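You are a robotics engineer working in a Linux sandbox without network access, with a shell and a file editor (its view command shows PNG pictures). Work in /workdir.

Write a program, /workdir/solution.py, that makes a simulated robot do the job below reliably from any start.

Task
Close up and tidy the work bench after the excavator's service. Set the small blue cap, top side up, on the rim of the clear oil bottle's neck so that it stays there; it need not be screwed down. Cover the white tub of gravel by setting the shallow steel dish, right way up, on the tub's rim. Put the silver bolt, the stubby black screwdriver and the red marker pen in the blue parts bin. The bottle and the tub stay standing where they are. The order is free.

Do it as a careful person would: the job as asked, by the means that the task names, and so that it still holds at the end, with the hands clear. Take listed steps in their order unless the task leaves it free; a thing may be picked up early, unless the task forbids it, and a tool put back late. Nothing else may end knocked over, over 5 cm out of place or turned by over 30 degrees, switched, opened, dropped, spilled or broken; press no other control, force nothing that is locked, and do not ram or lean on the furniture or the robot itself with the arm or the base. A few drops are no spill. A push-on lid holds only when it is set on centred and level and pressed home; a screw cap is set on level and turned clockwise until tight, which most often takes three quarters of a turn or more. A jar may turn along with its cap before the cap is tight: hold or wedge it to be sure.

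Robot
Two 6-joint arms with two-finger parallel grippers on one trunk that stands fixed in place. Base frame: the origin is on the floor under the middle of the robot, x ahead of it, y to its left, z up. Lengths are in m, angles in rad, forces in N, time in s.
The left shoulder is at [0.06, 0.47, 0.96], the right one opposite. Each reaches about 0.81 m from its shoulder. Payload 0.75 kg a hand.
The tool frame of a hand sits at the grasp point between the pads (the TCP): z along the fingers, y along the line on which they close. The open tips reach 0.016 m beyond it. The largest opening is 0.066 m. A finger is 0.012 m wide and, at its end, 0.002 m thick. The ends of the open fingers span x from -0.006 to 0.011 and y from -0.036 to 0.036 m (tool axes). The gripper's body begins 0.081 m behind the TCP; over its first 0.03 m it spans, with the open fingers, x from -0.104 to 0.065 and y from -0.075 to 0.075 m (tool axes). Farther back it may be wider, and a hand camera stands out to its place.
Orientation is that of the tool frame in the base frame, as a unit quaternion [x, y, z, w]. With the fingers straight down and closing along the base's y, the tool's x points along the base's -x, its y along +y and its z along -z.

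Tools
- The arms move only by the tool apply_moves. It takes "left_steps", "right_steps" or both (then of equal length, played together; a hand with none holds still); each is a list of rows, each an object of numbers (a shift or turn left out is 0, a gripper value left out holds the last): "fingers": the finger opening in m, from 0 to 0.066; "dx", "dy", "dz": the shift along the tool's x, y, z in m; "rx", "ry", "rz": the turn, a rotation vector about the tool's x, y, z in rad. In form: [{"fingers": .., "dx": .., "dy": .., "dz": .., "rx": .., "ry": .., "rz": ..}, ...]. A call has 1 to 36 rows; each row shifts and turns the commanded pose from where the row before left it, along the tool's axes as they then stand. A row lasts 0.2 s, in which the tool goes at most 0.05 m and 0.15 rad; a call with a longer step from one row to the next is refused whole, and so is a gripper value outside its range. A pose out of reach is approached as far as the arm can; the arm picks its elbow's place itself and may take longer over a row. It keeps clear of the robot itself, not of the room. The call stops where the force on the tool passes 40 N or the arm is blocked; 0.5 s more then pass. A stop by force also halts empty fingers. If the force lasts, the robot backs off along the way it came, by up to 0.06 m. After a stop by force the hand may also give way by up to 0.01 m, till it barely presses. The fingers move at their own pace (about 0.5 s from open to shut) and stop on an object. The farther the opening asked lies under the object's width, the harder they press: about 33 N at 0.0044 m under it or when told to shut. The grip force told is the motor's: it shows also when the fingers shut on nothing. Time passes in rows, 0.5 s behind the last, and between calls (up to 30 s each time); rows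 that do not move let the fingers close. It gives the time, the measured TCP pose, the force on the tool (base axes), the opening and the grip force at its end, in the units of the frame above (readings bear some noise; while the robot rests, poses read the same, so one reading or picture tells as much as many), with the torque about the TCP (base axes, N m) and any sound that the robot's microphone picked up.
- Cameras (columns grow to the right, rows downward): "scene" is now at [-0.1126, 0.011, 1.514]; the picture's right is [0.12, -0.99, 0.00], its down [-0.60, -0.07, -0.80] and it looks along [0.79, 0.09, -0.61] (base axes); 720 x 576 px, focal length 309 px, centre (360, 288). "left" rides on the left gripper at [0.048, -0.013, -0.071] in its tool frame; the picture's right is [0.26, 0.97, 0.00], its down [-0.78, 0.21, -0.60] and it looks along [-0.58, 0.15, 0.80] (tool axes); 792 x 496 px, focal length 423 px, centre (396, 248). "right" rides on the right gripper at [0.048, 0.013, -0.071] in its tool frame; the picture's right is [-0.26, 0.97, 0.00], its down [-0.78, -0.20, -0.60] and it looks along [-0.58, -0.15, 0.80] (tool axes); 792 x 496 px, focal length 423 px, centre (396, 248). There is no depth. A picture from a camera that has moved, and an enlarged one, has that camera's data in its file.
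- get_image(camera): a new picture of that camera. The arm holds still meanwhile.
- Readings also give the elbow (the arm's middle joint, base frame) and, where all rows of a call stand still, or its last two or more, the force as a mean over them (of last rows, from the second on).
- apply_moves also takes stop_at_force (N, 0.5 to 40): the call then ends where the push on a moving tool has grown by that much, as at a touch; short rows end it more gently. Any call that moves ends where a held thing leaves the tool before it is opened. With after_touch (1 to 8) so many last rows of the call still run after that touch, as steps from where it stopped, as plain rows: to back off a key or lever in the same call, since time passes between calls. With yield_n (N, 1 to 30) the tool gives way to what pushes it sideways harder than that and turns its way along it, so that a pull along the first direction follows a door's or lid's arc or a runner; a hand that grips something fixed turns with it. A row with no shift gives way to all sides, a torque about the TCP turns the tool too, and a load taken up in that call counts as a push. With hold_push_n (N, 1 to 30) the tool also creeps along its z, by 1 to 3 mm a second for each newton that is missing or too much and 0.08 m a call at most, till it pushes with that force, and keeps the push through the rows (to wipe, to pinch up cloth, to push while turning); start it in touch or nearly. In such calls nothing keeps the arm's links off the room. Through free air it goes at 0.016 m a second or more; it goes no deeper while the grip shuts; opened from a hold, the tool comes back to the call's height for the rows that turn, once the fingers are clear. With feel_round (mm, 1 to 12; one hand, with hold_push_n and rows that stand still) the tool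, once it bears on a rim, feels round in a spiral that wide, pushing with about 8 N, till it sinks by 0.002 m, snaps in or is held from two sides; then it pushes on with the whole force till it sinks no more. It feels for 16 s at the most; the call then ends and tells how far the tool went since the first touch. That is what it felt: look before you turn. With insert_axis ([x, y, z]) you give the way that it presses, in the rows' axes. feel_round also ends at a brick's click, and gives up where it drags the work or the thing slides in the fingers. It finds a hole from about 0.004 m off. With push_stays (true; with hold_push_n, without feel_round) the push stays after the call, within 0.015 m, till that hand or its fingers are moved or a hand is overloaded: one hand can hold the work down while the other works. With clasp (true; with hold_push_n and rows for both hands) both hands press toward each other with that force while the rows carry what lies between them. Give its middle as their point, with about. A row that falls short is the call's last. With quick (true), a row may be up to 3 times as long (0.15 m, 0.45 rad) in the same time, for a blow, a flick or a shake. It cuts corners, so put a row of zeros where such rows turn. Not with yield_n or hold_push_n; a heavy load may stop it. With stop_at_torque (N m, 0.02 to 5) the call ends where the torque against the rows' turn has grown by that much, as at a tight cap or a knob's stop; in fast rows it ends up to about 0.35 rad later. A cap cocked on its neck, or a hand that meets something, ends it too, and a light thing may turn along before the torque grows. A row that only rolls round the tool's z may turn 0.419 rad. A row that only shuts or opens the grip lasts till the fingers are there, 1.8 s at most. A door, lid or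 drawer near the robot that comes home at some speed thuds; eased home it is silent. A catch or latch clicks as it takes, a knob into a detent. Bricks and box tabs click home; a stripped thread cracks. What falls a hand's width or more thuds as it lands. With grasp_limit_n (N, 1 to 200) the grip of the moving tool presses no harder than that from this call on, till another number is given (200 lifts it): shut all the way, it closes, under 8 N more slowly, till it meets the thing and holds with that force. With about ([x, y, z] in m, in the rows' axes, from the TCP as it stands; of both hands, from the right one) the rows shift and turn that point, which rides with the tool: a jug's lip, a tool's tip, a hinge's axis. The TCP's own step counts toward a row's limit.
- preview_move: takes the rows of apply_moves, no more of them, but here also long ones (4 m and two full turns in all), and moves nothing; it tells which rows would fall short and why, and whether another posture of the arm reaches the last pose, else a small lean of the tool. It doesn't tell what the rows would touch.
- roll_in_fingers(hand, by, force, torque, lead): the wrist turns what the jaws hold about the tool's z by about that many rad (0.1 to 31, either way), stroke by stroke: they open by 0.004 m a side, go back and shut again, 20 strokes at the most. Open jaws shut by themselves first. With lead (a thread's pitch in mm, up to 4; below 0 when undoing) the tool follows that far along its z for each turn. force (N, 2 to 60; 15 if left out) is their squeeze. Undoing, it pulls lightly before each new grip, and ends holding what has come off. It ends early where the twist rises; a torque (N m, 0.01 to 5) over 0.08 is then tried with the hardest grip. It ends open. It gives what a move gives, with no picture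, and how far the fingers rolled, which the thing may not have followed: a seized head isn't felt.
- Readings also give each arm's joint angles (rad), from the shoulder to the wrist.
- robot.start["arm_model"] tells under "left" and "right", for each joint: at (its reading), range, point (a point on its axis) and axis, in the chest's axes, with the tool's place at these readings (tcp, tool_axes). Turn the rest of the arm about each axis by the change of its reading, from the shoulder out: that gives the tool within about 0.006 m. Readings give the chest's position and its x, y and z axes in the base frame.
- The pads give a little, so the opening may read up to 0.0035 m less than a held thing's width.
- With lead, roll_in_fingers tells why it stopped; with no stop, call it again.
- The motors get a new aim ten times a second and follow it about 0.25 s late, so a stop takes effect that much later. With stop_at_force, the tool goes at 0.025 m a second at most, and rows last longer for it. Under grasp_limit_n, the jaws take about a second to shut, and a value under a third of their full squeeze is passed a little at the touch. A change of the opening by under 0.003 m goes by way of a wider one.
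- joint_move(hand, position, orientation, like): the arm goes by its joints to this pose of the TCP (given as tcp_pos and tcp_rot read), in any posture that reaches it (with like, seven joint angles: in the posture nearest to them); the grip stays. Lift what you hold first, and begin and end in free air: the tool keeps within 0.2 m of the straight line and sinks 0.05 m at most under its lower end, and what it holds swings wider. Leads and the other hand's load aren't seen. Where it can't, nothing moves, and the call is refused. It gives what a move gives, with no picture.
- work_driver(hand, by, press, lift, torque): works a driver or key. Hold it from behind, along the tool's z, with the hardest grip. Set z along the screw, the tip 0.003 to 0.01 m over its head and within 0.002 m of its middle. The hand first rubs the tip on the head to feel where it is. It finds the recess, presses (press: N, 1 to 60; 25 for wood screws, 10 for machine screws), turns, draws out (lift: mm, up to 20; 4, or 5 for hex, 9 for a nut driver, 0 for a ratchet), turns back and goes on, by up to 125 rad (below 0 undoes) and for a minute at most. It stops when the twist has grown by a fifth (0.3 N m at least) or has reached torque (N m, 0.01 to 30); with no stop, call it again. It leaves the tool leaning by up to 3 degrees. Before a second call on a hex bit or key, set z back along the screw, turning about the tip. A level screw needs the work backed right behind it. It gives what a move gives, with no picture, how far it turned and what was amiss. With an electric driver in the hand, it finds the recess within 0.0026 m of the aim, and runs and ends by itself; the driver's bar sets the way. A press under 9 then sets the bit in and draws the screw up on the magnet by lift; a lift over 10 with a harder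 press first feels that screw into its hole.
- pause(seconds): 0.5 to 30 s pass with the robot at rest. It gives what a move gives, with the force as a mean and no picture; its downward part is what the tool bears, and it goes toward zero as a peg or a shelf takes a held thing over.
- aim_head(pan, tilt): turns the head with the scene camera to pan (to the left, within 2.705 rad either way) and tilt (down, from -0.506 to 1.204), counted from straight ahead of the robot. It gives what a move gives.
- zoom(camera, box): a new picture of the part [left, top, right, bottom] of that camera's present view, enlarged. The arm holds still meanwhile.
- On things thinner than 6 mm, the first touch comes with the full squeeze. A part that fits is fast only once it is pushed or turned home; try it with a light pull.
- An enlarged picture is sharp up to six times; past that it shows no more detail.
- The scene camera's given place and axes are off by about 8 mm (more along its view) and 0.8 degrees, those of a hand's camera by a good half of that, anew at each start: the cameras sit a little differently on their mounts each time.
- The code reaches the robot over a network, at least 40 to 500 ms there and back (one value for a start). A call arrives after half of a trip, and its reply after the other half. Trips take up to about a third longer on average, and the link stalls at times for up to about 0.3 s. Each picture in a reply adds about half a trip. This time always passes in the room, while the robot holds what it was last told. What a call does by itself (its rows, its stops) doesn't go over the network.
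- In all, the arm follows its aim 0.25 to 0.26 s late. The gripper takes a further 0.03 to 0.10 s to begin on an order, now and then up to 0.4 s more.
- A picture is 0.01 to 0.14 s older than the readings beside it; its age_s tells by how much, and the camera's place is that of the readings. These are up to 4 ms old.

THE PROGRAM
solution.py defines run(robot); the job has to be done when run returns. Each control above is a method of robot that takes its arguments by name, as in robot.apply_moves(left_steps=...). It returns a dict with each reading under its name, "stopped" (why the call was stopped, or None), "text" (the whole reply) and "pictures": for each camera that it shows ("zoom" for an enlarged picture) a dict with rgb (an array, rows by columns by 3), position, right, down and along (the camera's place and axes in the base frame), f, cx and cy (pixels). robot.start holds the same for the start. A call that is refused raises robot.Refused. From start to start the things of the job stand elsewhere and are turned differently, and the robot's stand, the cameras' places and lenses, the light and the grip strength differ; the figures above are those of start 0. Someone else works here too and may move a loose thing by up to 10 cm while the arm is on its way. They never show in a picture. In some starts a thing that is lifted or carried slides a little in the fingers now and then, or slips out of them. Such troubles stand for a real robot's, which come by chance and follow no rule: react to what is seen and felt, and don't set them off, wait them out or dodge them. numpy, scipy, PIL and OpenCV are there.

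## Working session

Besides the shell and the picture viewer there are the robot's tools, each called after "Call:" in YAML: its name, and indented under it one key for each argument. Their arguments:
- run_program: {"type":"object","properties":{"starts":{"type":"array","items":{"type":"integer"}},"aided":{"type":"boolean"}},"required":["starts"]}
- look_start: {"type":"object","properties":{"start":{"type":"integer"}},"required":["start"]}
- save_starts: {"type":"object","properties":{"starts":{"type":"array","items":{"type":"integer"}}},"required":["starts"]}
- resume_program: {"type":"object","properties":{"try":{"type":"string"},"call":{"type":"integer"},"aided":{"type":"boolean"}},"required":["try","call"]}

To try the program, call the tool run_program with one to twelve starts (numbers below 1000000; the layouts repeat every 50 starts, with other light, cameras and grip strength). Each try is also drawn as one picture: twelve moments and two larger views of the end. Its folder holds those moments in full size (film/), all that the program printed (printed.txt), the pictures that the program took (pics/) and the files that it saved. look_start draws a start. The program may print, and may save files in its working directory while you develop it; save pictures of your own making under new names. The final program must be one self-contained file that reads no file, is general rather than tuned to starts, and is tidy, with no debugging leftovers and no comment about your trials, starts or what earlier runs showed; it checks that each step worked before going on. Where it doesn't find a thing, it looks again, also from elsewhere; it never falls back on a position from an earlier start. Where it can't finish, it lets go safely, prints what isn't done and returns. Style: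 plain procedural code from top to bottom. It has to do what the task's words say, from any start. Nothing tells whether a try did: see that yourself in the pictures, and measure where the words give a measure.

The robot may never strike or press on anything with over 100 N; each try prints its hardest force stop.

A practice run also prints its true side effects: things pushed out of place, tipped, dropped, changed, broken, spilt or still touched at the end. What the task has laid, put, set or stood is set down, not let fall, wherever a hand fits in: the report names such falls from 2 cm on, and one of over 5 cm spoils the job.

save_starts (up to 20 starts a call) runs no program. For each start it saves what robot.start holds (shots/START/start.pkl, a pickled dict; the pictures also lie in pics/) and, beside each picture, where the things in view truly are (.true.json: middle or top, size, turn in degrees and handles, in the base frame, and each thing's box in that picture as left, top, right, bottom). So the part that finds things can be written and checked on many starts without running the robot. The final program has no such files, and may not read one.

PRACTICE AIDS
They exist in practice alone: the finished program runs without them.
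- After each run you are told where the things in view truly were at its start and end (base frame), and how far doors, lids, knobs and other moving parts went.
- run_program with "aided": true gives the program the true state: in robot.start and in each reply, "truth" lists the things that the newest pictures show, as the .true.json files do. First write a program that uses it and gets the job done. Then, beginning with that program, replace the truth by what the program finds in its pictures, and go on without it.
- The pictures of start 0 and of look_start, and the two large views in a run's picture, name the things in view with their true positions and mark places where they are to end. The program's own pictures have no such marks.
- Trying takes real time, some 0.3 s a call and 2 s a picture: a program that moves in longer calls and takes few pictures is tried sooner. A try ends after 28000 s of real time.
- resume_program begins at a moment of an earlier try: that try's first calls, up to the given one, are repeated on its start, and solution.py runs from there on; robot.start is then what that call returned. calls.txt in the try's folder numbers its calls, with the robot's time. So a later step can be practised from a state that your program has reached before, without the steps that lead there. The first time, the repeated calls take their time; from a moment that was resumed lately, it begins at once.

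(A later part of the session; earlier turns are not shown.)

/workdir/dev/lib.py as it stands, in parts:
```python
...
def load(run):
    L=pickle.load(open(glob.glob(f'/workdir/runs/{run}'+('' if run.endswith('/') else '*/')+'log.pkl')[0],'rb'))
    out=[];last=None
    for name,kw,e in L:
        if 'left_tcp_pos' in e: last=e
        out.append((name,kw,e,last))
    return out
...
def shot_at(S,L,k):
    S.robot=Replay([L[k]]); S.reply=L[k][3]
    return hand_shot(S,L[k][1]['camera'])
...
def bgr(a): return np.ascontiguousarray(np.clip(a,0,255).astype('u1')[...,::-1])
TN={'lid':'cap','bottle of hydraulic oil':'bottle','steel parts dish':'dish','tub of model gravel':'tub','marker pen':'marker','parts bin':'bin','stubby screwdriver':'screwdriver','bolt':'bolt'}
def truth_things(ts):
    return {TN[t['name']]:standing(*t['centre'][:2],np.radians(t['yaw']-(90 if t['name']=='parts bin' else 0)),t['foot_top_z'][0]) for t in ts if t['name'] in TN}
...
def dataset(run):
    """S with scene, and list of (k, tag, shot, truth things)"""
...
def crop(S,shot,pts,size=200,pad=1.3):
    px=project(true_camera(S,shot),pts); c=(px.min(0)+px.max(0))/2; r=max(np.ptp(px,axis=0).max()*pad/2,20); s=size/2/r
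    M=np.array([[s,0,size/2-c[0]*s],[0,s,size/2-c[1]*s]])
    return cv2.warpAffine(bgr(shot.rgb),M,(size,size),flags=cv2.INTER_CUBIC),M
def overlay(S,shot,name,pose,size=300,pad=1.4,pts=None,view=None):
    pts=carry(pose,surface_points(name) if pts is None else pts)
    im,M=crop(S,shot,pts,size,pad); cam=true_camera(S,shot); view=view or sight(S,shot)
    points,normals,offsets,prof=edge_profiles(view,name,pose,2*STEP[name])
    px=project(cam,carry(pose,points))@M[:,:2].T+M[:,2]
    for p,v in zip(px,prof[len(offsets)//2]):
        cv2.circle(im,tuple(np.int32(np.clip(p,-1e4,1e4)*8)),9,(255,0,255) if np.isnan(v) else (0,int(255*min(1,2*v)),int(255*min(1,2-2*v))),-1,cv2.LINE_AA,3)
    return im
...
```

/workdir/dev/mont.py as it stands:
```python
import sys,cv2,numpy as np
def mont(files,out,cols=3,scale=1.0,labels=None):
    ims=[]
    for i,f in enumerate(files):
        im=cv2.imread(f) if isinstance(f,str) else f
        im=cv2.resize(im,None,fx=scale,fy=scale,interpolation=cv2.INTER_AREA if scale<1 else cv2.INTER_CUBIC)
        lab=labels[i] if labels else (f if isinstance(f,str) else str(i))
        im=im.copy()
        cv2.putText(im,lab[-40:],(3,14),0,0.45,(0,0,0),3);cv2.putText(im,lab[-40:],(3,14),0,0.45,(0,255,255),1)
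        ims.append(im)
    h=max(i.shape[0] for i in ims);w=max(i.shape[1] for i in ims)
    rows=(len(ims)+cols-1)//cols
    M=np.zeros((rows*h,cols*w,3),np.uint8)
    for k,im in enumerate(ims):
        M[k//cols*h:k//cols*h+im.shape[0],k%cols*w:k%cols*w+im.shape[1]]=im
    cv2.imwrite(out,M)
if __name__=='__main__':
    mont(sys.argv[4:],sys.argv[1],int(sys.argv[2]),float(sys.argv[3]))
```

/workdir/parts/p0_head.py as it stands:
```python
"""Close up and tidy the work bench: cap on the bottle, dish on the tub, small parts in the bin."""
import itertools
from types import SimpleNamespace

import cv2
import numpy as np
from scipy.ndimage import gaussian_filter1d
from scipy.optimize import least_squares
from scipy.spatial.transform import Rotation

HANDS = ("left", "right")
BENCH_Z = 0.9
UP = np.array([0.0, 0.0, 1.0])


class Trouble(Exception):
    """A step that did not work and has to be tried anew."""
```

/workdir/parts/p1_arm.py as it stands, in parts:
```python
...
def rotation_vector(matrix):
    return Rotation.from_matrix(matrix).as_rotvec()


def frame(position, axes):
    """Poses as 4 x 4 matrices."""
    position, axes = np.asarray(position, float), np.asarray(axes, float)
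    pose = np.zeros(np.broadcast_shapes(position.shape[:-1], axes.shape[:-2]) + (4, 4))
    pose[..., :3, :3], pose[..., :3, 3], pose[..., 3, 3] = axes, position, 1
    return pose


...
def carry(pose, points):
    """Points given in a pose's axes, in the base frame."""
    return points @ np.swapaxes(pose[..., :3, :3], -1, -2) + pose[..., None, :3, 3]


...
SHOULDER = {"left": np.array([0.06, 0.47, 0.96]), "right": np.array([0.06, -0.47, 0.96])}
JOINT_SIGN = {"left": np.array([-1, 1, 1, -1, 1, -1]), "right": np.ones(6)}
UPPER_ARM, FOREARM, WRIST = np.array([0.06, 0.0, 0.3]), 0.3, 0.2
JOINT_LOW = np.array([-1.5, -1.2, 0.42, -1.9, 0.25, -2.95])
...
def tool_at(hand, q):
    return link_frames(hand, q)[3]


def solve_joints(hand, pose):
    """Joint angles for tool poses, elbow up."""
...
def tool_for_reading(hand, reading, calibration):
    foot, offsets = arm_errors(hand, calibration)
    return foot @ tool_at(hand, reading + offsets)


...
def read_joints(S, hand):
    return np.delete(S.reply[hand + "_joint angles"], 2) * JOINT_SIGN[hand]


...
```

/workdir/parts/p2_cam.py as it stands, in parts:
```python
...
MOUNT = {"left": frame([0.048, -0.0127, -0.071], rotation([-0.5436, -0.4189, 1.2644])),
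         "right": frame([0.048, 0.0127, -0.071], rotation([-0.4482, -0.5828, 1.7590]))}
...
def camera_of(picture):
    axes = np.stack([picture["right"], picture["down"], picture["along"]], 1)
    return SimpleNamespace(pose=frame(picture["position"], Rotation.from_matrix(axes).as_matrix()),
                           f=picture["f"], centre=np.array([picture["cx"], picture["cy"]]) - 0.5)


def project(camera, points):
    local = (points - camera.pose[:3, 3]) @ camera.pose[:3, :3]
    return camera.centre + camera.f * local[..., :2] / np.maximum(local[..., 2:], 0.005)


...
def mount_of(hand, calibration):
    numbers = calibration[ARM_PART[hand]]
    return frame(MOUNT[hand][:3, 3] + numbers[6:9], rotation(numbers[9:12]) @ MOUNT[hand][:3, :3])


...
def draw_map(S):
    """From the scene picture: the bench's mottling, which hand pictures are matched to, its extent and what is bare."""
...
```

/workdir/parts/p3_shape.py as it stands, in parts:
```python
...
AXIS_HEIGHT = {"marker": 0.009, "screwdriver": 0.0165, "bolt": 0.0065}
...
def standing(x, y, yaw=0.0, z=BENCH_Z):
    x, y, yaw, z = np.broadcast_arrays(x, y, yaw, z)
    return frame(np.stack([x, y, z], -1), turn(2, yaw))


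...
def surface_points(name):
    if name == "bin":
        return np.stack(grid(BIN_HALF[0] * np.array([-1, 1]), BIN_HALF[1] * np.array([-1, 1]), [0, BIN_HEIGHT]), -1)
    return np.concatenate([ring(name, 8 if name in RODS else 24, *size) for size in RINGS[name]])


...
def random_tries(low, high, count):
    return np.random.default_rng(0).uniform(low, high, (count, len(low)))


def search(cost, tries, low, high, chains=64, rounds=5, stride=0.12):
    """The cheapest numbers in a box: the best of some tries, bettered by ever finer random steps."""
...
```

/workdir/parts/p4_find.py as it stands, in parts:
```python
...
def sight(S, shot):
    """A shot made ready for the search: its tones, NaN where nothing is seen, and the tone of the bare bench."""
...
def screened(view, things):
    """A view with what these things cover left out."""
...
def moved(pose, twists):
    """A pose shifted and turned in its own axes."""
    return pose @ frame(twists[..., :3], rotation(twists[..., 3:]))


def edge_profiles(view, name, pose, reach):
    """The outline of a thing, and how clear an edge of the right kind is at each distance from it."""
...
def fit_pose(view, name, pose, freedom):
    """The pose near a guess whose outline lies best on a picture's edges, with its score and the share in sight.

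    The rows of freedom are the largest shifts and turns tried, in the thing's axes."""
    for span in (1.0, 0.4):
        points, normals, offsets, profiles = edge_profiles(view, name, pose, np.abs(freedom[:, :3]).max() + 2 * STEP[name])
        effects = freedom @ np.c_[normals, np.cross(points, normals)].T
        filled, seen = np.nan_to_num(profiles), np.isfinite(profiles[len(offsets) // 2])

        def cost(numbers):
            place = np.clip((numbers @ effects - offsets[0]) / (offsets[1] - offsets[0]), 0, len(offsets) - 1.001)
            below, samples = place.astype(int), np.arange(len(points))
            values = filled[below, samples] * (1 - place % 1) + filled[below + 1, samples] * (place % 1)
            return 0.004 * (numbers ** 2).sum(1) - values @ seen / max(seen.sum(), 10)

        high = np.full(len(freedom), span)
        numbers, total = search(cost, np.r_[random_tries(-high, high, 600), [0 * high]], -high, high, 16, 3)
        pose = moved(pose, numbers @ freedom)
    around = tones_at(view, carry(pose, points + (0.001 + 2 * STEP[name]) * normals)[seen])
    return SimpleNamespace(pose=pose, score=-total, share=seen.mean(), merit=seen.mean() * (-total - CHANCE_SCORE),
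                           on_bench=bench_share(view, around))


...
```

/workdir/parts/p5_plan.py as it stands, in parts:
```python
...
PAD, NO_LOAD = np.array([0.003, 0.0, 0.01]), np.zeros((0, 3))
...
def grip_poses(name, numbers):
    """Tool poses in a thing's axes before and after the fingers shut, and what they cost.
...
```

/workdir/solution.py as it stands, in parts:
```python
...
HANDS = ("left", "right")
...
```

View /workdir/view/m.png

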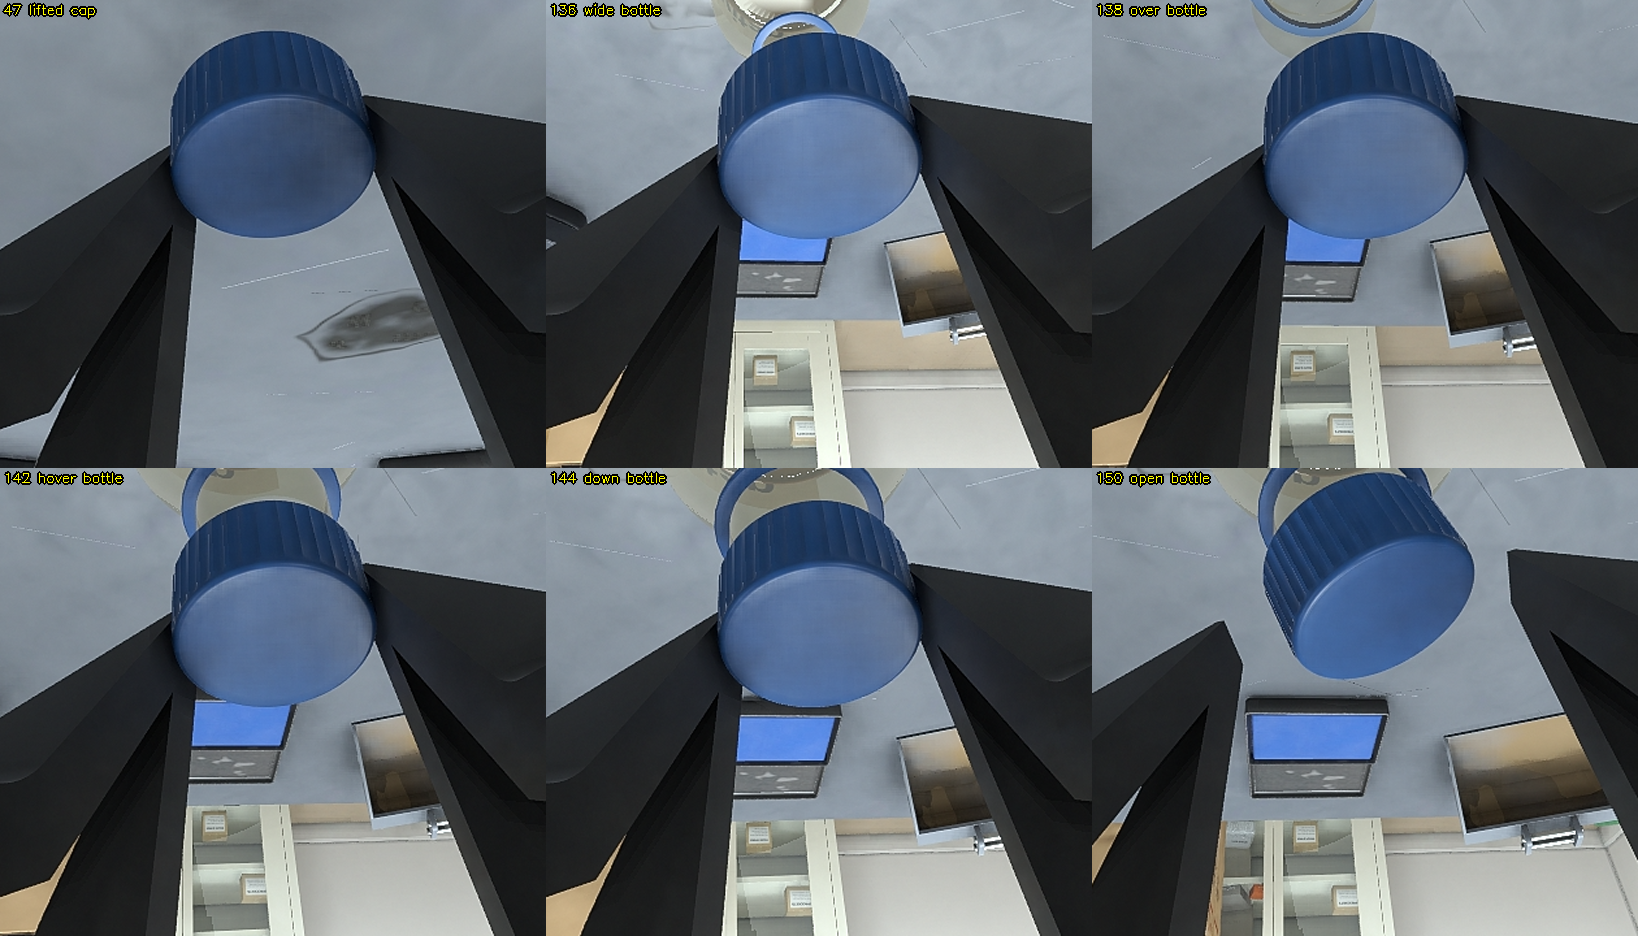

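```bash
cd /workdir && cat > dev/t6.py <<'EOF'
exec(open('/workdir/dev/lib.py').read())
import time
S,D=dataset('007'); draw_map(S)
L8=load('008'); T={}
D=[d for d in D if 47<=d[0]<=150 and d[1]!='tour' ]
for k,e in enumerate(L8):
    T.update(truth_things(e[2].get('truth') or []))
    if e[0]=='get_image': D.append((k,e[1].get('tag','x'),shot_at(S,L8,k),dict(T)))
def held_freedom(hold,spans):
    R=hold[:3,:3]; P=carry(hold,PAD[None])[0]
    return np.r_[np.c_[R.T,np.zeros((3,3))],np.c_[np.cross(P,R.T),R.T]]*np.array(spans)[:,None]
hold=grip_poses('cap',np.array([[0.5494,-0.597,-0.2766,-0.3749,0]]))[1][0]
ims=[];labs=[]
for k,tag,shot,T in D[:26]:
    tool=tool_for_reading(shot.hand,shot.q,S.calibration)
    seen=shot.seen; shot.seen=np.ones_like(seen); v0=sight(S,shot); shot.seen=seen
    t=time.time()
    f=fit_pose(v0,'cap',tool@np.linalg.inv(hold),held_freedom(hold,[0.008,0.002,0.005,0,0.3,0])[[0,1,2,4]])
    h=np.linalg.inv(f.pose)@tool
    f=fit_pose(v0,'cap',f.pose,held_freedom(h,[0.002,0.001,0.002,0,0.1,0])[[0,1,2,4]])
    inh=np.linalg.inv(tool)@f.pose
    v=screened(sight(S,shot),{'cap':f.pose})
    B=standing(*T['bottle'][:2,3])
    PB=PARTS['bottle']; PARTS['bottle']=PB[1:]
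    g=fit_pose(v,'bottle',B,np.diag([.005,.005,0,0,0,0])[:2])
    g3=fit_pose(v,'bottle',g.pose,np.diag([.003,.003,.003,0,0,0])[:3])
    c=carry(f.pose,np.array([[0,0,0.008]]))[0]
    print(k,tag,'in hand',(inh[:3,3]*1000).round(1),np.degrees(np.arctan2(inh[0,2],-inh[2,2])).round(1),'sc %.2f'%f.score,'cap-truth',((c-T['cap'][:3,3])*1000).round(1),'bottle-truth',((g.pose-B)[:3,3]*1000).round(1),((g3.pose-B)[:3,3]*1000).round(1),'%.2f %.2f'%(g.score,g.share),'%.2fs'%(time.time()-t))
    if k in(47,138,142,144,150) or len(ims)<6:
        pts=carry(f.pose,np.r_[surface_points('cap'),[[0,0,-0.03]]])
        im=overlay(S,shot,'cap',f.pose,500,1.4,np.r_[surface_points('cap'),[[0,0,-0.03]]],v0); _,M=crop(S,shot,pts,500,1.4)
        for part in PARTS['bottle']:
            for p in project(v.camera,carry(g.pose,part.points))@M[:,:2].T+M[:,2]: cv2.circle(im,tuple(np.int32(np.clip(p,-1e4,1e4)*8)),8,(0,0,255),-1,cv2.LINE_AA,3)
        ims.append(im);labs.append(f'{k} {tag}')
    PARTS['bottle']=PB
mont(ims[:6],'view/m.png',3,1,labs)
EOF
python3 dev/t6.py
```

```text
47 lifted cap in hand [ 8.6  0.1 17.3] -16.9 sc 0.80 cap-truth [ 0.2 -3.9  9.6] bottle-truth [0. 0. 0.] [0. 0. 0.] -0.00 0.00 0.16s
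136 wide bottle in hand [ 7.7 -0.7 17. ] -16.3 sc 0.70 cap-truth [ 0.6 -4.4 10.2] bottle-truth [ 1.1 -4.4  0. ] [ 1.1 -4.4  0. ] 0.90 0.25 0.17s
138 over bottle in hand [ 8.1 -0.2 16.3] -16.5 sc 0.72 cap-truth [ 0.3 -4.4  9.6] bottle-truth [ 0.8 -4.4  0. ] [ 0.3 -4.5  0.9] 0.85 0.64 0.18s
142 hover bottle in hand [ 7.9 -0.3 16.7] -16.4 sc 0.71 cap-truth [ 0.3 -4.9  9.2] bottle-truth [ 0.9 -4.3  0. ] [ 0.5 -4.5  0.7] 0.90 0.52 0.19s
144 down bottle in hand [ 8.1 -0.4 17.3] -16.5 sc 0.80 cap-truth [ 0.5 -4.6  9.3] bottle-truth [ 0.8 -4.5  0. ] [ 0.8 -4.5  0. ] 0.91 0.45 0.19s
146 down bottle in hand [ 8.5 -0.3 16.6] -16.9 sc 0.80 cap-truth [ 0.  -4.4  9.2] bottle-truth [ 1.3 -4.3  0. ] [ 1.3 -4.3  0. ] 0.91 0.45 0.19s
148 down bottle in hand [ 8.4 -0.4 17.1] -18.5 sc 0.80 cap-truth [ 0.8 -4.2  9.5] bottle-truth [ 1.1 -4.4  0. ] [ 1.1 -4.4  0. ] 0.91 0.47 0.20s
150 open bottle in hand [ 7.2  1.5 26. ] 13.4 sc 0.56 cap-truth [ 1.3 -4.9 11.8] bottle-truth [ 0.9 -4.3  0. ] [ 0.9 -4.3  0. ] 0.92 0.36 0.20s
2 x in hand [ 8.1 -0.1 17.3] -16.2 sc 0.71 cap-truth [ 0.2 -4.7  9.3] bottle-truth [ 0.8 -4.2  0. ] [ 0.8 -4.2  0. ] 0.90 0.52 0.20s
15 hover (0, 0) in hand [ 8.4  0.4 17.5] -16.4 sc 0.72 cap-truth [ 0.1 -4.6 10. ] bottle-truth [ 0.8 -4.   0. ] [ 0.8 -4.   0. ] 0.91 0.48 0.20s
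17 down (0, 0) in hand [ 8.3  0.3 16.5] -16.5 sc 0.72 cap-truth [-0.1 -4.7  9.5] bottle-truth [ 0.6 -4.2  0. ] [ 0.6 -4.2  0. ] 0.91 0.48 0.20s
21 down (0, 0) in hand [ 8.   0.3 17.6] -18.4 sc 0.78 cap-truth [ 1.  -3.9  8.1] bottle-truth [ 2.9 -3.8  0. ] [ 2.  -4.1  1.8] 0.91 0.19 0.20s
32 hover (-1, 0) in hand [ 8.5 -0.6 16.8] -18.8 sc 0.72 cap-truth [ 0.3 -4.4  8.7] bottle-truth [ 0.8 -4.1  0. ] [ 0.8 -4.1  0. ] 0.91 0.46 0.19s
34 down (-1, 0) in hand [ 8.4 -0.6 16.8] -18.8 sc 0.72 cap-truth [ 0.3 -4.4  8.7] bottle-truth [ 0.8 -4.   0. ] [ 0.8 -4.   0. ] 0.91 0.47 0.20s
38 down (-1, 0) in hand [ 8.2 -0.2 17.1] -18.2 sc 0.78 cap-truth [ 1.  -4.3  8.3] bottle-truth [ 2.1 -3.9  0. ] [ 1.1 -4.4  1.8] 0.89 0.19 0.20s
48 hover (-2, 0) in hand [ 8.3 -0.1 16.2] -18.4 sc 0.72 cap-truth [ 0.9 -4.   9.6] bottle-truth [ 1.5 -4.1  0. ] [ 1.5 -4.1  0. ] 0.91 0.47 0.19s
50 down (-2, 0) in hand [ 8.4 -0.2 16.4] -18.6 sc 0.72 cap-truth [ 0.9 -4.   9.3] bottle-truth [ 1.5 -4.1  0. ] [ 1.5 -4.1  0. ] 0.91 0.47 0.20s
54 down (-2, 0) in hand [ 8.2 -0.8 16.7] -18.5 sc 0.77 cap-truth [ 1.  -4.7  9.7] bottle-truth [ 3.2 -3.3  0. ] [ 2.1 -3.8  2.2] 0.91 0.19 0.20s
64 hover (-3, 0) in hand [ 8.7 -0.1 16.9] -18.2 sc 0.71 cap-truth [ 0.2 -4.7  9.4] bottle-truth [ 0.8 -4.2  0. ] [ 0.8 -4.2  0. ] 0.91 0.48 0.19s
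66 down (-3, 0) in hand [ 8.1  0.  16.5] -18.0 sc 0.80 cap-truth [ 0.7 -4.8  9.2] bottle-truth [ 1.1 -4.1  0. ] [ 1.1 -4.1  0. ] 0.93 0.28 0.19s
70 down (-3, 0) in hand [ 8.2 -0.3 16.6] -18.0 sc 0.78 cap-truth [ 0.5 -4.3  8.6] bottle-truth [ 2.6 -3.8  0. ] [ 2.6 -3.8  0. ] 0.92 0.31 0.19s
78 hover (1, 0) in hand [ 8.5 -0.1 16.1] -17.2 sc 0.71 cap-truth [ 0.1 -4.4 10.5] bottle-truth [ 0.9 -4.   0. ] [ 0.4 -4.2  1.3] 0.87 0.62 0.19s
80 down (1, 0) in hand [ 8.3 -0.2 16.2] -18.1 sc 0.76 cap-truth [-0.  -4.2  8.9] bottle-truth [ 0.7 -4.   0. ] [ 0.7 -4.   0. ] 0.90 0.50 0.19s
84 down (1, 0) in hand [17.1  0.1 15.7] -30.4 sc 0.44 cap-truth [-5.1 -6.5 13. ] bottle-truth [ 1.7 -2.8  0. ] [ 0.2 -3.4  3.2] 0.89 0.12 0.20s
94 hover (2, 0) in hand [17.2 -0.3 15.3] -30.3 sc 0.40 cap-truth [-5.6 -6.5 13.4] bottle-truth [ 0.4 -4.1  0. ] [-0.1 -4.1  1. ] 0.85 0.32 0.19s
96 down (2, 0) in hand [16.4 -0.8 15.7] -30.2 sc 0.41 cap-truth [-4.7 -6.4 13.1] bottle-truth [ 0.7 -4.3  0. ] [-0.  -4.4  1. ] 0.83 0.34 0.20s
```

View /workdir/view/m.png

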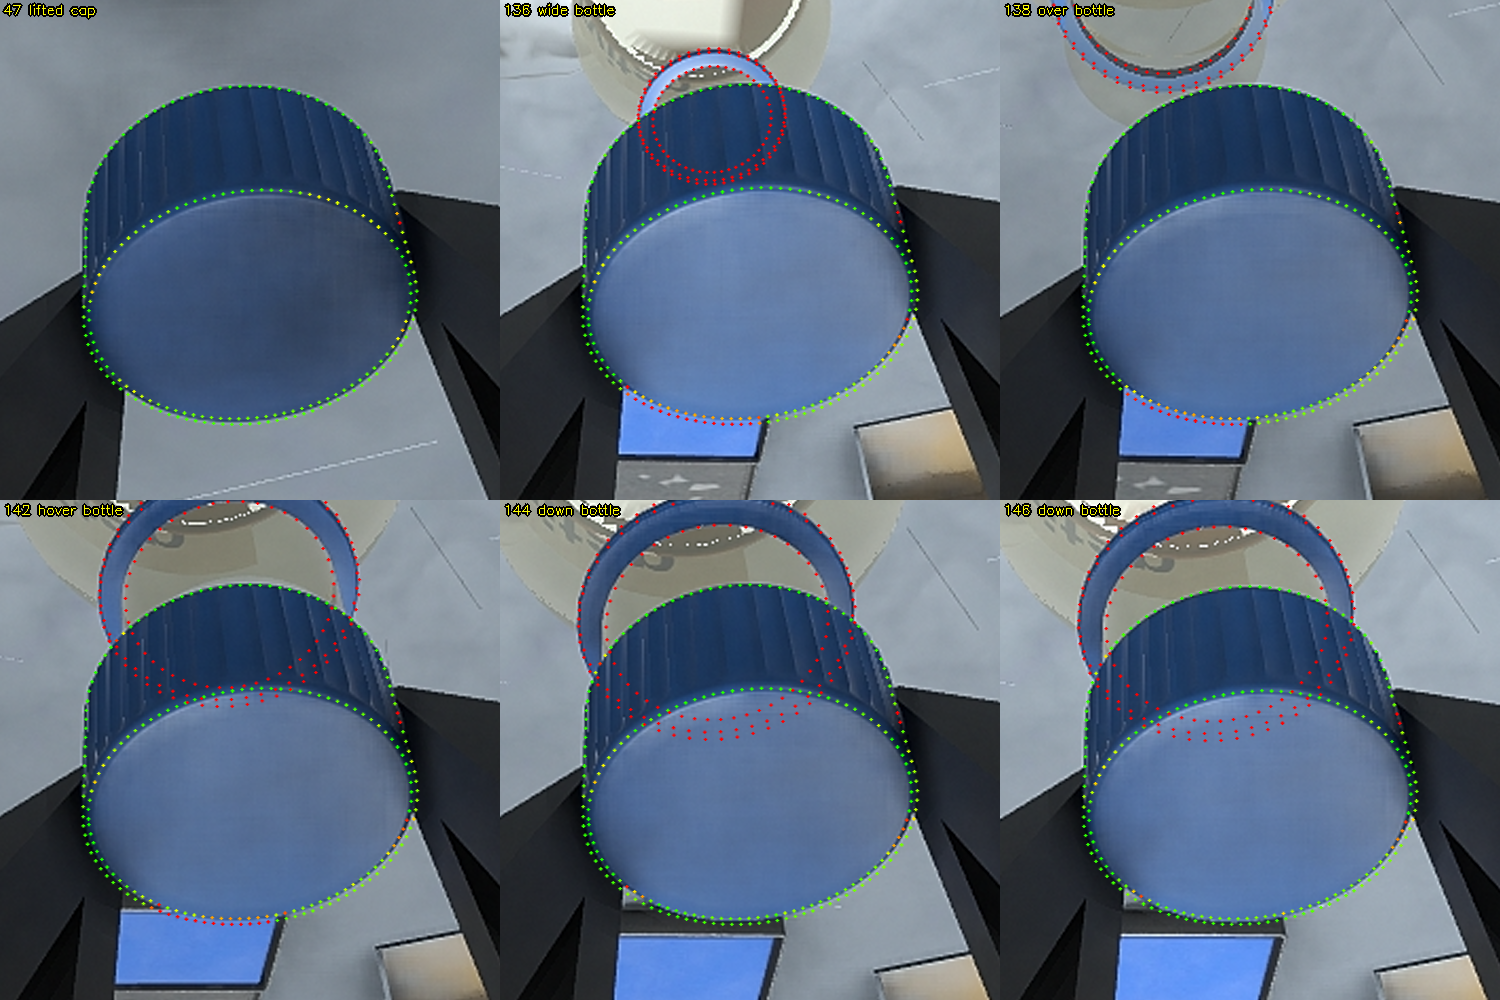

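```bash
cd /workdir && python3 - <<'EOF'
import re
p='parts/p4_find.py'; s=open(p).read()
s=s.replace("""        numbers, total = search(cost, np.r_[random_tries(-high, high, 600), [0 * high]], -high, high, 16, 3)
        pose = moved(pose, numbers @ freedom)
""","""        numbers = search(cost, np.r_[random_tries(-high, high, 600), [0 * high]], -high, high, 8, 3)[0]
        best = minimize(lambda tried: cost(tried[None])[0], numbers, method="SLSQP", options={"eps": 0.002, "ftol": 1e-6})
        pose, total = moved(pose, best.x @ freedom), best.fun
""")
open(p,'w').write(s)
p='parts/p0_head.py'; s=open(p).read()
s=s.replace("import least_squares","import least_squares, minimize")
open(p,'w').write(s)
EOF
sed -i 's/for k,tag,shot,T in D\[:26\]/for k,tag,shot,T in D[:23]/; s/\[0.002,0.001,0.002,0,0.1,0\]/[0.004,0.002,0.004,0,0.2,0]/; s/np.diag(\[.003,.003,.003,0,0,0\])/np.diag([.005,.005,.005,0,0,0])/' dev/t6.py; python3 dev/t6.py
```

```text
47 lifted cap in hand [ 8.7  0.1 17.2] -17.0 sc 0.80 cap-truth [ 0.2 -3.9  9.6] bottle-truth [0. 0. 0.] [0. 0. 0.] -0.00 0.00 0.15s
136 wide bottle in hand [ 7.8 -0.7 16.9] -16.5 sc 0.70 cap-truth [ 0.6 -4.4 10.3] bottle-truth [ 1.1 -4.4  0. ] [ 1.1 -4.4  0. ] 0.90 0.25 0.17s
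138 over bottle in hand [ 8.  -0.2 16.4] -16.4 sc 0.72 cap-truth [ 0.3 -4.4  9.5] bottle-truth [ 0.8 -4.4  0. ] [ 0.2 -4.4  1. ] 0.85 0.65 0.18s
142 hover bottle in hand [ 7.9 -0.3 16.7] -16.5 sc 0.71 cap-truth [ 0.3 -4.9  9.2] bottle-truth [ 0.9 -4.3  0. ] [ 0.6 -4.4  0.5] 0.90 0.52 0.17s
144 down bottle in hand [ 8.2 -0.4 17.2] -16.6 sc 0.80 cap-truth [ 0.4 -4.6  9.3] bottle-truth [ 0.8 -4.5  0. ] [ 0.8 -4.5  0. ] 0.91 0.44 0.18s
146 down bottle in hand [ 8.4 -0.4 16.7] -16.9 sc 0.79 cap-truth [ 0.2 -4.4  9.1] bottle-truth [ 1.3 -4.3  0. ] [ 1.3 -4.3  0. ] 0.91 0.45 0.17s
148 down bottle in hand [ 8.4 -0.3 17.1] -18.4 sc 0.80 cap-truth [ 0.9 -4.2  9.5] bottle-truth [ 1.1 -4.4  0. ] [ 1.1 -4.4  0. ] 0.91 0.47 0.18s
150 open bottle in hand [ 9.9  1.2 26.1] -21.2 sc 0.44 cap-truth [ 3.4 -4.4 12. ] bottle-truth [ 0.9 -4.2  0. ] [ 0.9 -4.2 -0. ] 0.92 0.38 0.18s
2 x in hand [ 8.1 -0.2 17.3] -16.2 sc 0.71 cap-truth [ 0.2 -4.8  9.3] bottle-truth [ 0.8 -4.2  0. ] [ 0.8 -4.2  0. ] 0.90 0.53 0.17s
15 hover (0, 0) in hand [ 8.4  0.4 17.6] -16.3 sc 0.71 cap-truth [ 0.2 -4.5 10. ] bottle-truth [ 0.8 -4.   0. ] [ 0.8 -4.   0. ] 0.91 0.49 0.17s
17 down (0, 0) in hand [ 8.2  0.3 16.7] -16.3 sc 0.72 cap-truth [ 0.1 -4.7  9.3] bottle-truth [ 0.6 -4.3  0. ] [ 0.6 -4.3 -0. ] 0.91 0.48 0.17s
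21 down (0, 0) in hand [ 8.   0.3 17.7] -18.3 sc 0.77 cap-truth [ 1.1 -3.9  8.1] bottle-truth [ 2.9 -3.8  0. ] [ 2.4 -4.   0.9] 0.91 0.19 0.18s
32 hover (-1, 0) in hand [ 8.5 -0.6 16.8] -18.9 sc 0.72 cap-truth [ 0.3 -4.4  8.7] bottle-truth [ 0.8 -4.   0. ] [ 0.8 -4.  -0. ] 0.91 0.46 0.17s
34 down (-1, 0) in hand [ 8.3 -0.7 16.9] -18.8 sc 0.72 cap-truth [ 0.4 -4.4  8.7] bottle-truth [ 0.8 -4.   0. ] [ 0.8 -4.   0. ] 0.91 0.47 0.17s
38 down (-1, 0) in hand [ 8.2 -0.3 17.1] -18.3 sc 0.77 cap-truth [ 1.  -4.3  8.3] bottle-truth [ 2.  -3.8  0. ] [ 0.7 -4.5  2.6] 0.89 0.19 0.18s
48 hover (-2, 0) in hand [ 8.3 -0.1 16.2] -18.5 sc 0.72 cap-truth [ 0.9 -3.9  9.6] bottle-truth [ 1.5 -4.1  0. ] [ 1.5 -4.1 -0. ] 0.91 0.47 0.17s
50 down (-2, 0) in hand [ 8.4 -0.2 16.4] -18.5 sc 0.72 cap-truth [ 0.9 -4.   9.3] bottle-truth [ 1.5 -4.1  0. ] [ 1.5 -4.1  0. ] 0.91 0.47 0.17s
54 down (-2, 0) in hand [ 8.1 -0.9 16.8] -18.2 sc 0.77 cap-truth [ 1.  -4.7  9.6] bottle-truth [ 3.2 -3.3  0. ] [ 1.8 -3.9  2.8] 0.90 0.19 0.18s
64 hover (-3, 0) in hand [ 8.6 -0.2 17. ] -18.1 sc 0.71 cap-truth [ 0.3 -4.6  9.3] bottle-truth [ 0.8 -4.2  0. ] [ 0.8 -4.2 -0. ] 0.91 0.49 0.17s
66 down (-3, 0) in hand [ 8.1  0.  16.5] -18.1 sc 0.80 cap-truth [ 0.7 -4.8  9.2] bottle-truth [ 1.1 -4.1  0. ] [ 1.1 -4.1  0. ] 0.92 0.29 0.20s
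70 down (-3, 0) in hand [ 8.2 -0.4 16.6] -17.9 sc 0.77 cap-truth [ 0.5 -4.3  8.6] bottle-truth [ 2.6 -3.8  0. ] [ 2.6 -3.8  0. ] 0.92 0.31 0.18s
78 hover (1, 0) in hand [ 8.5 -0.  16. ] -17.4 sc 0.70 cap-truth [ 0.1 -4.4 10.5] bottle-truth [ 1. -4.  0.] [ 0.4 -4.2  1.3] 0.87 0.62 0.17s
80 down (1, 0) in hand [ 8.3 -0.2 16.3] -17.8 sc 0.76 cap-truth [ 0.  -4.2  8.9] bottle-truth [ 0.7 -4.   0. ] [ 0.7 -4.  -0. ] 0.90 0.50 0.18s
```

```bash
cd /workdir && cat > dev/t7.py <<'EOF'
exec(open('/workdir/dev/lib.py').read())
for run in ['007','008','009_start4/','009_start9/']:
    L=load(run); S=SimpleNamespace()
    for h in HANDS:
        R=[];Q=[];C=[]
        for name,kw,e,last in L:
            if 'left_tcp_pos' in e:
                S.reply=e; q=read_joints(S,h); T=frame(e[h+'_tcp_pos'],Rotation.from_quat(e[h+'_tcp_rot']).as_matrix())
                r=np.linalg.inv(tool_at(h,q))@T; R.append(np.r_[r[:3,3],rotation_vector(r[:3,:3])]); Q.append(solve_joints(h,T)-q)
            if name=='get_image' and kw['camera']==h:
                T=frame(last[h+'_tcp_pos'],Rotation.from_quat(last[h+'_tcp_rot']).as_matrix())
                r=np.linalg.inv(T)@camera_of(e['pictures'][h]).pose@np.linalg.inv(MOUNT[h]); C.append(np.r_[r[:3,3],rotation_vector(r[:3,:3])])
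        R=np.array(R)*1000;Q=np.array(Q)*1000;C=np.array(C)*1000
        print(run,h,'rest',R.mean(0).round(2),R.std(0).round(2),'dq',Q.mean(0).round(2),Q.std(0).round(2),np.abs(Q).max().round(1))
        if len(C): print('     cam',C.mean(0).round(2),C.std(0).round(2))
print(L[5][2]['left_tcp_rot'],L[5][2]['left_joint angles'])
EOF
python3 dev/t7.py
```

```text
007 left rest [ 0.24 -0.09 -0.12  0.16 -0.84 -0.62] [0.23 0.25 0.33 0.83 1.09 1.15] dq [ 0.28 -1.7   1.52 -0.4  -0.49 -0.39] [0.73 0.92 1.14 0.74 1.17 1.05] 8.3
     cam [-0.14  0.27 -0.27 -0.64 -0.45  0.17] [0.31 0.31 0.19 0.99 1.16 1.35]
007 right rest [ 0.18  0.07 -0.34  0.05 -1.49  0.34] [0.32 0.28 0.34 1.   1.52 1.04] dq [ 0.24 -2.1   1.63  0.06 -0.66  0.56] [0.85 1.17 1.74 1.3  1.75 1.22] 9.9
     cam [-0.03 -0.08  0.52  0.05  0.13 -0.2 ] [0.48 0.47 0.24 1.17 1.31 1.06]
008 left rest [ 0.26 -0.25 -0.   -0.24 -1.38 -0.99] [0. 0. 0. 0. 0. 0.] dq [-1.28 -1.65  1.32  0.2  -1.06 -2.18] [0. 0. 0. 0. 0. 0.] 2.2
008 right rest [ 0.26 -0.04 -0.52  0.13 -0.73  0.94] [0.21 0.31 0.35 0.9  1.21 1.06] dq [-0.1  -2.    1.78 -0.06 -0.5   0.86] [0.73 0.97 1.43 1.   1.35 1.  ] 4.6
     cam [-0.47 -0.17  0.58  0.44 -0.29 -0.14] [0.14 0.16 0.25 0.71 0.77 0.65]
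009_start4/ left rest [ 0.34 -0.04 -0.3   0.05 -0.6  -0.53] [0.23 0.23 0.34 0.92 1.19 1.13] dq [ 0.1  -1.73  1.13 -0.15  0.03 -0.49] [0.72 1.06 1.84 0.99 1.29 1.13] 10.6
     cam [ 0.24 -0.07 -0.28 -0.51 -0.35  0.77] [0.15 0.34 0.18 1.07 0.86 0.7 ]
009_start4/ right rest [ 0.41 -0.06 -0.18 -0.12 -0.43  0.87] [0.33 0.3  0.41 0.81 1.36 0.8 ] dq [-0.41 -2.03  1.96  0.25 -0.36  0.51] [1.04 1.09 1.42 0.85 1.49 1.16] 6.1
     cam [ 0.1   0.56  0.28 -0.13  0.2   0.47] [0.46 0.44 0.13 1.23 0.82 1.26]
009_start9/ left rest [ 0.24 -0.06 -0.24 -0.02 -0.43 -0.75] [0.23 0.27 0.35 0.83 1.06 0.97] dq [-0.16 -1.39  0.89  0.2   0.11 -0.89] [0.72 1.09 1.37 0.9  1.17 0.98] 8.0
     cam [ 0.19  0.13 -0.35 -0.05  0.34 -0.27] [0.29 0.36 0.24 0.88 1.62 0.66]
009_start9/ right rest [ 0.29 -0.1  -0.24 -0.09 -1.05  1.04] [0.26 0.26 0.36 0.88 1.04 0.98] dq [-0.33 -1.72  1.29  0.02 -0.46  0.77] [0.92 0.98 1.26 1.06 1.12 1.3 ] 4.8
     cam [ 0.3   0.74  0.53 -0.72  1.07 -0.1 ] [0.5  0.5  0.31 1.43 0.89 0.98]Traceback (most recent call last):
  File "/workdir/dev/t7.py", line 16, in <module>
    print(L[5][2]['left_tcp_rot'],L[5][2]['left_joint angles'])
          ~~~~~~~^^^^^^^^^^^^^^^^
KeyError: 'left_tcp_rot'
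```

```bash
cd /workdir && cat > dev/t7.py <<'EOF'
exec(open('/workdir/dev/lib.py').read())
C={h:[] for h in HANDS}
for f in sorted(glob.glob('shots/*/start.pkl'))[:40]:
    e=pickle.load(open(f,'rb'))
    for h in HANDS:
        T=frame(e[h+'_tcp_pos'],Rotation.from_quat(e[h+'_tcp_rot']).as_matrix())
        r=np.linalg.inv(T)@camera_of(e['pictures'][h]).pose@np.linalg.inv(MOUNT[h]); C[h].append(np.r_[r[:3,3],rotation_vector(r[:3,:3])])
for h in HANDS: c=np.array(C[h])*1000; print(h,len(c),c.mean(0).round(2),c.std(0).round(2))
print({k:v for k,v in e['pictures']['left'].items() if k!='rgb'}, e['left_tcp_rot'],e['left_tcp_pos'],e['left_joint angles'])
L=load('008')
h='right'
for name,kw,e,last in L[10:60]:
    if name=='get_image':
        T=frame(last[h+'_tcp_pos'],Rotation.from_quat(last[h+'_tcp_rot']).as_matrix()); c=camera_of(e['pictures'][h]).pose@np.linalg.inv(MOUNT[h])
        print(kw.get('tag'),(c-T)[:3,3]*1000, c[:3,3])
L=load('007')
h='left'
print(np.array([e[h+'_tcp_pos'] for name,kw,e,last in L[40:130] if name=='apply_moves'])[::5])
EOF
python3 dev/t7.py
```

```text
left 40 [ 0.03 -0.01 -0.22 -0.    0.04 -0.03] [0.47 0.45 0.34 1.04 1.07 1.  ]
right 40 [ 0.04 -0.03  0.44 -0.05  0.01  0.03] [0.6  0.6  0.16 0.96 1.08 0.9 ]
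{'position': array([0.2523, 0.4573, 1.23  ]), 'right': array([-0.2568,  0.9664,  0.0045]), 'down': array([0.78  , 0.2045, 0.5913]), 'along': array([ 0.5706,  0.1554, -0.8064]), 'f': 423.4, 'cx': 396.0, 'cy': 248.0, 'age_s': 0.076} [-0.001, 1.0, 0.001, -0.003] [0.3002, 0.4696, 1.1582] [0.003, -0.337, 0.0, 1.585, -0.002, 1.901, 0.003]
hover (0, 0) [ 0.7188  0.22   -1.1248] [ 0.5352 -0.2975  1.1105]
down (0, 0) [ 0.498   0.1829 -0.2631] [ 0.5353 -0.2976  1.1096]
down (0, 0) [ 0.8021  0.2066 -0.6622] [ 0.5402 -0.2957  1.0992]
hover (-1, 0) [ 0.5038  0.1482 -0.3453] [ 0.5335 -0.2983  1.1098]
down (-1, 0) [ 0.5262  0.1458 -0.3158] [ 0.5336 -0.2983  1.1098]
down (-1, 0) [ 0.8923 -0.0237 -0.4532] [ 0.5382 -0.297   1.0993]
hover (-2, 0) [ 0.5613  0.2265 -0.3774] [ 0.5343 -0.2967  1.1104]
down (-2, 0) [ 0.6419  0.3177 -0.1058] [ 0.5342 -0.2967  1.1102]
down (-2, 0) [ 0.7486  0.0125 -0.2661] [ 0.5373 -0.2954  1.0995]
[[0.2856 0.4685 1.1899]
 [0.2852 0.4685 1.1903]
 [0.2846 0.4686 1.1906]
 [0.2845 0.4686 1.1907]
 [0.2844 0.4686 1.1908]
 [0.2843 0.4686 1.1909]
 [0.2843 0.4686 1.1909]
 [0.2845 0.4684 1.1911]
 [0.2845 0.4684 1.1911]
 [0.2845 0.4684 1.1911]
 [0.2845 0.4684 1.1911]]
```

```bash
cd /workdir && python3 - <<'EOF'
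p='parts/p1_arm.py'; s=open(p).read()
s=s.replace("""    return np.delete(S.reply[hand + "_joint angles"], 2) * JOINT_SIGN[hand]
""","""    axes = Rotation.from_quat(S.reply[hand + "_tcp_rot"]).as_matrix()
    return solve_joints(hand, frame(S.reply[hand + "_tcp_pos"], axes))
""")
s=s.replace("""JOINT_SIGN = {"left": np.array([-1, 1, 1, -1, 1, -1]), "right": np.ones(6)}
""","")
open(p,'w').write(s)
EOF
cat > dev/t8.py <<'EOF'
exec(open('/workdir/dev/lib.py').read())
S,D=dataset('007'); draw_map(S)
N={'marker':([-0.6563,-0.6373,-0.2183,0.4547,-0.0102],170,187),'screwdriver':([-0.5426,0.4058,-0.044,0.1723,-0.0263],212,223),'bolt':([-0.5037,0.0337,-0.0801,-0.2404,-0.0013],243,256),'dish':([-0.9693,-0.7578,-0.3565,0.462,0],280,301)}
def held_freedom(hold,spans):
    R=hold[:3,:3]; P=carry(hold,PAD[None])[0]
    return np.r_[np.c_[R.T,np.zeros((3,3))],np.c_[np.cross(P,R.T),R.T]]*np.array(spans)[:,None]
L=load('007')
ims=[];labs=[]
for name,(num,a,b) in N.items():
    hold=grip_poses(name,np.array([num]))[1][0]; cnt=0
    for k,tag,shot,T in D:
        if not a<=k<=b: continue
        v=sight(S,shot); tool=v.camera.pose@np.linalg.inv(mount_of(shot.hand,S.calibration))
        spans=[0.012,0.002,0.008,0.1,0.25,0.15] if name=='dish' else [0.012,0.002,0.006,0.02,0.25,0.06]
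        f=fit_pose(v,name,tool@np.linalg.inv(hold),held_freedom(hold,spans))
        d=np.linalg.inv(tool)@f.pose@hold
        t=[t for t in L[k][2]['truth'] if TN.get(t['name'])==name][0]
        c=carry(f.pose,np.array([[0,0,AXIS_HEIGHT.get(name,0.021)]]))[0]
        print(name,k,tag,(d[:3,3]*1000).round(1),np.degrees(rotation_vector(d[:3,:3])).round(1),'sc %.2f sh %.2f'%(f.score,f.share),'err',((c-t['centre'])*1000).round(1),'tilt',t['tilt'],np.degrees(np.arccos(f.pose[2,2])).round(1))
        if cnt<(6 if name=='dish' else 2):
            im=bgr(shot.rgb); points,normals,offsets,prof=edge_profiles(v,name,f.pose,2*STEP[name])
            for p,val in zip(project(v.camera,carry(f.pose,points)),prof[len(offsets)//2]):
                cv2.circle(im,tuple(np.int32(np.clip(p,-1e4,1e4))),3,(255,0,255) if np.isnan(val) else (0,int(255*min(1,2*val)),int(255*min(1,2-2*val))),-1)
            ims.append(im);labs.append(f'{k} {tag}'); cnt+=1
mont(ims,'view/m.png',3,0.66,labs)
EOF
python3 dev/t8.py
```

```text
marker 170 lifted marker [ 1.8 -0.7 -5.3] [ 0.   0.6 -0.8] sc 0.77 sh 0.33 err [7.9 2.1 3.8] tilt 47 0.7
marker 173 wide bin [-0.7  0.  -2.9] [ 0.7  0.7 -0.5] sc 0.72 sh 0.34 err [6.2 0.5 3. ] tilt 61 14.9
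marker 176 over bin [ 5.  -0.6  2.9] [  0.1 -15.4  -3.8] sc 0.26 sh 0.41 err [  6.5  -4.3 -13.8] tilt 65 16.1
marker 185 hover bin [-7.8 -1.3  3. ] [-0.1 -3.1 -4.3] sc 0.21 sh 0.34 err [  9.3 -17.2 -33.6] tilt 65 5.2
marker 187 down bin [12.5  0.2  8.6] [-0.2  4.1  2.9] sc 0.27 sh 0.28 err [  9.2   1.3 -54.4] tilt 66 4.8
screwdriver 212 lifted screwdriver [ 0.4 -0.2 -2. ] [ 0.2 -5.6  5.4] sc 0.86 sh 0.43 err [ 3.6 -2.9 -3.8] tilt 2 5.7
screwdriver 215 wide bin [ 0.4 -0.3 -2. ] [ 0.9 -4.2  5.5] sc 0.85 sh 0.42 err [ 7.9 -2.1 -1.9] tilt 21 18.7
screwdriver 218 over bin [-0.2 -0.2 -1.7] [-0.  -7.7  5.5] sc 0.86 sh 0.43 err [ 5.9 -3.6 -4. ] tilt 3 8.0
screwdriver 221 hover bin [-0.  -0.3 -1.8] [-0.3 -8.7  6.3] sc 0.85 sh 0.44 err [ 5.8 -3.3 -5.1] tilt 4 10.4
screwdriver 223 down bin [-0.2 -0.3 -1.8] [-0.3 -6.5  5.8] sc 0.87 sh 0.44 err [ 6.2 -3.  -4. ] tilt 4 8.2
bolt 243 lifted bolt [-2.5 -0.9  1.2] [ 0.4 -5.1  3.4] sc 0.63 sh 0.56 err [ 2.9 -3.6 -5. ] tilt 5 5.2
bolt 246 wide bin [-0.3  0.  -2.7] [ 0.4 -0.9 -0.7] sc 0.75 sh 0.57 err [ 5.2  1.1 -0.3] tilt 13 16.6
bolt 249 over bin [-2.4  0.9  0.2] [-0.6 -3.2  1.2] sc 0.72 sh 0.54 err [ 5.5 -2.6 -3.9] tilt 7 8.0
bolt 254 hover bin [-0.2 -0.8 -3. ] [ 0.3 -0.9 -1.5] sc 0.73 sh 0.57 err [ 3.2 -0.1 -0.6] tilt 7 7.1
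bolt 256 down bin [-0.4 -0.6 -3.5] [ 1.5  0.9 -1.6] sc 0.74 sh 0.57 err [2.8 0.4 0.2] tilt 7 5.5
dish 280 lifted dish [ 3.9  1.8 -6.9] [-1.8 -0.7 -3. ] sc 0.70 sh 0.28 err [ 2.6 -7.9  2.3] tilt 2 1.3
dish 284 wide tub [-3.  -1.3  2.7] [ 0.2 -0.7  0.8] sc 0.60 sh 0.31 err [ 5.2 -4.9 -2.8] tilt 15 14.7
dish 286 over tub [ 0.8  1.7 -5.5] [-2.  -0.8 -1.2] sc 0.74 sh 0.28 err [ 0.3 -6.8  1. ] tilt 1 1.9
dish 293 hover tub [ 2.2  1.7 -5.7] [-2.3 -1.  -2.3] sc 0.74 sh 0.28 err [ 0.8 -5.7  1. ] tilt 2 1.3
dish 295 down tub [-0.1 -0.3 -1.9] [-1.2 -0.8 -0.3] sc 0.65 sh 0.30 err [ 3.5 -6.4  0.2] tilt 1 1.1
dish 297 down tub [-1.4  2.5 -5.7] [-1.4 -1.1 -0.2] sc 0.74 sh 0.28 err [ 0.1 -5.2  2. ] tilt 1 1.4
dish 299 down tub [-3.8 -1.8  5.3] [ 1.6 -2.   0. ] sc 0.65 sh 0.31 err [ 8.5 -1.8 -2.8] tilt 0 1.3
dish 301 down tub [ 0.5 -0.3 -0.4] [-0.1 -1.2 -0.4] sc 0.67 sh 0.28 err [ 5.3 -5.9 -0.7] tilt 0 0.5
```

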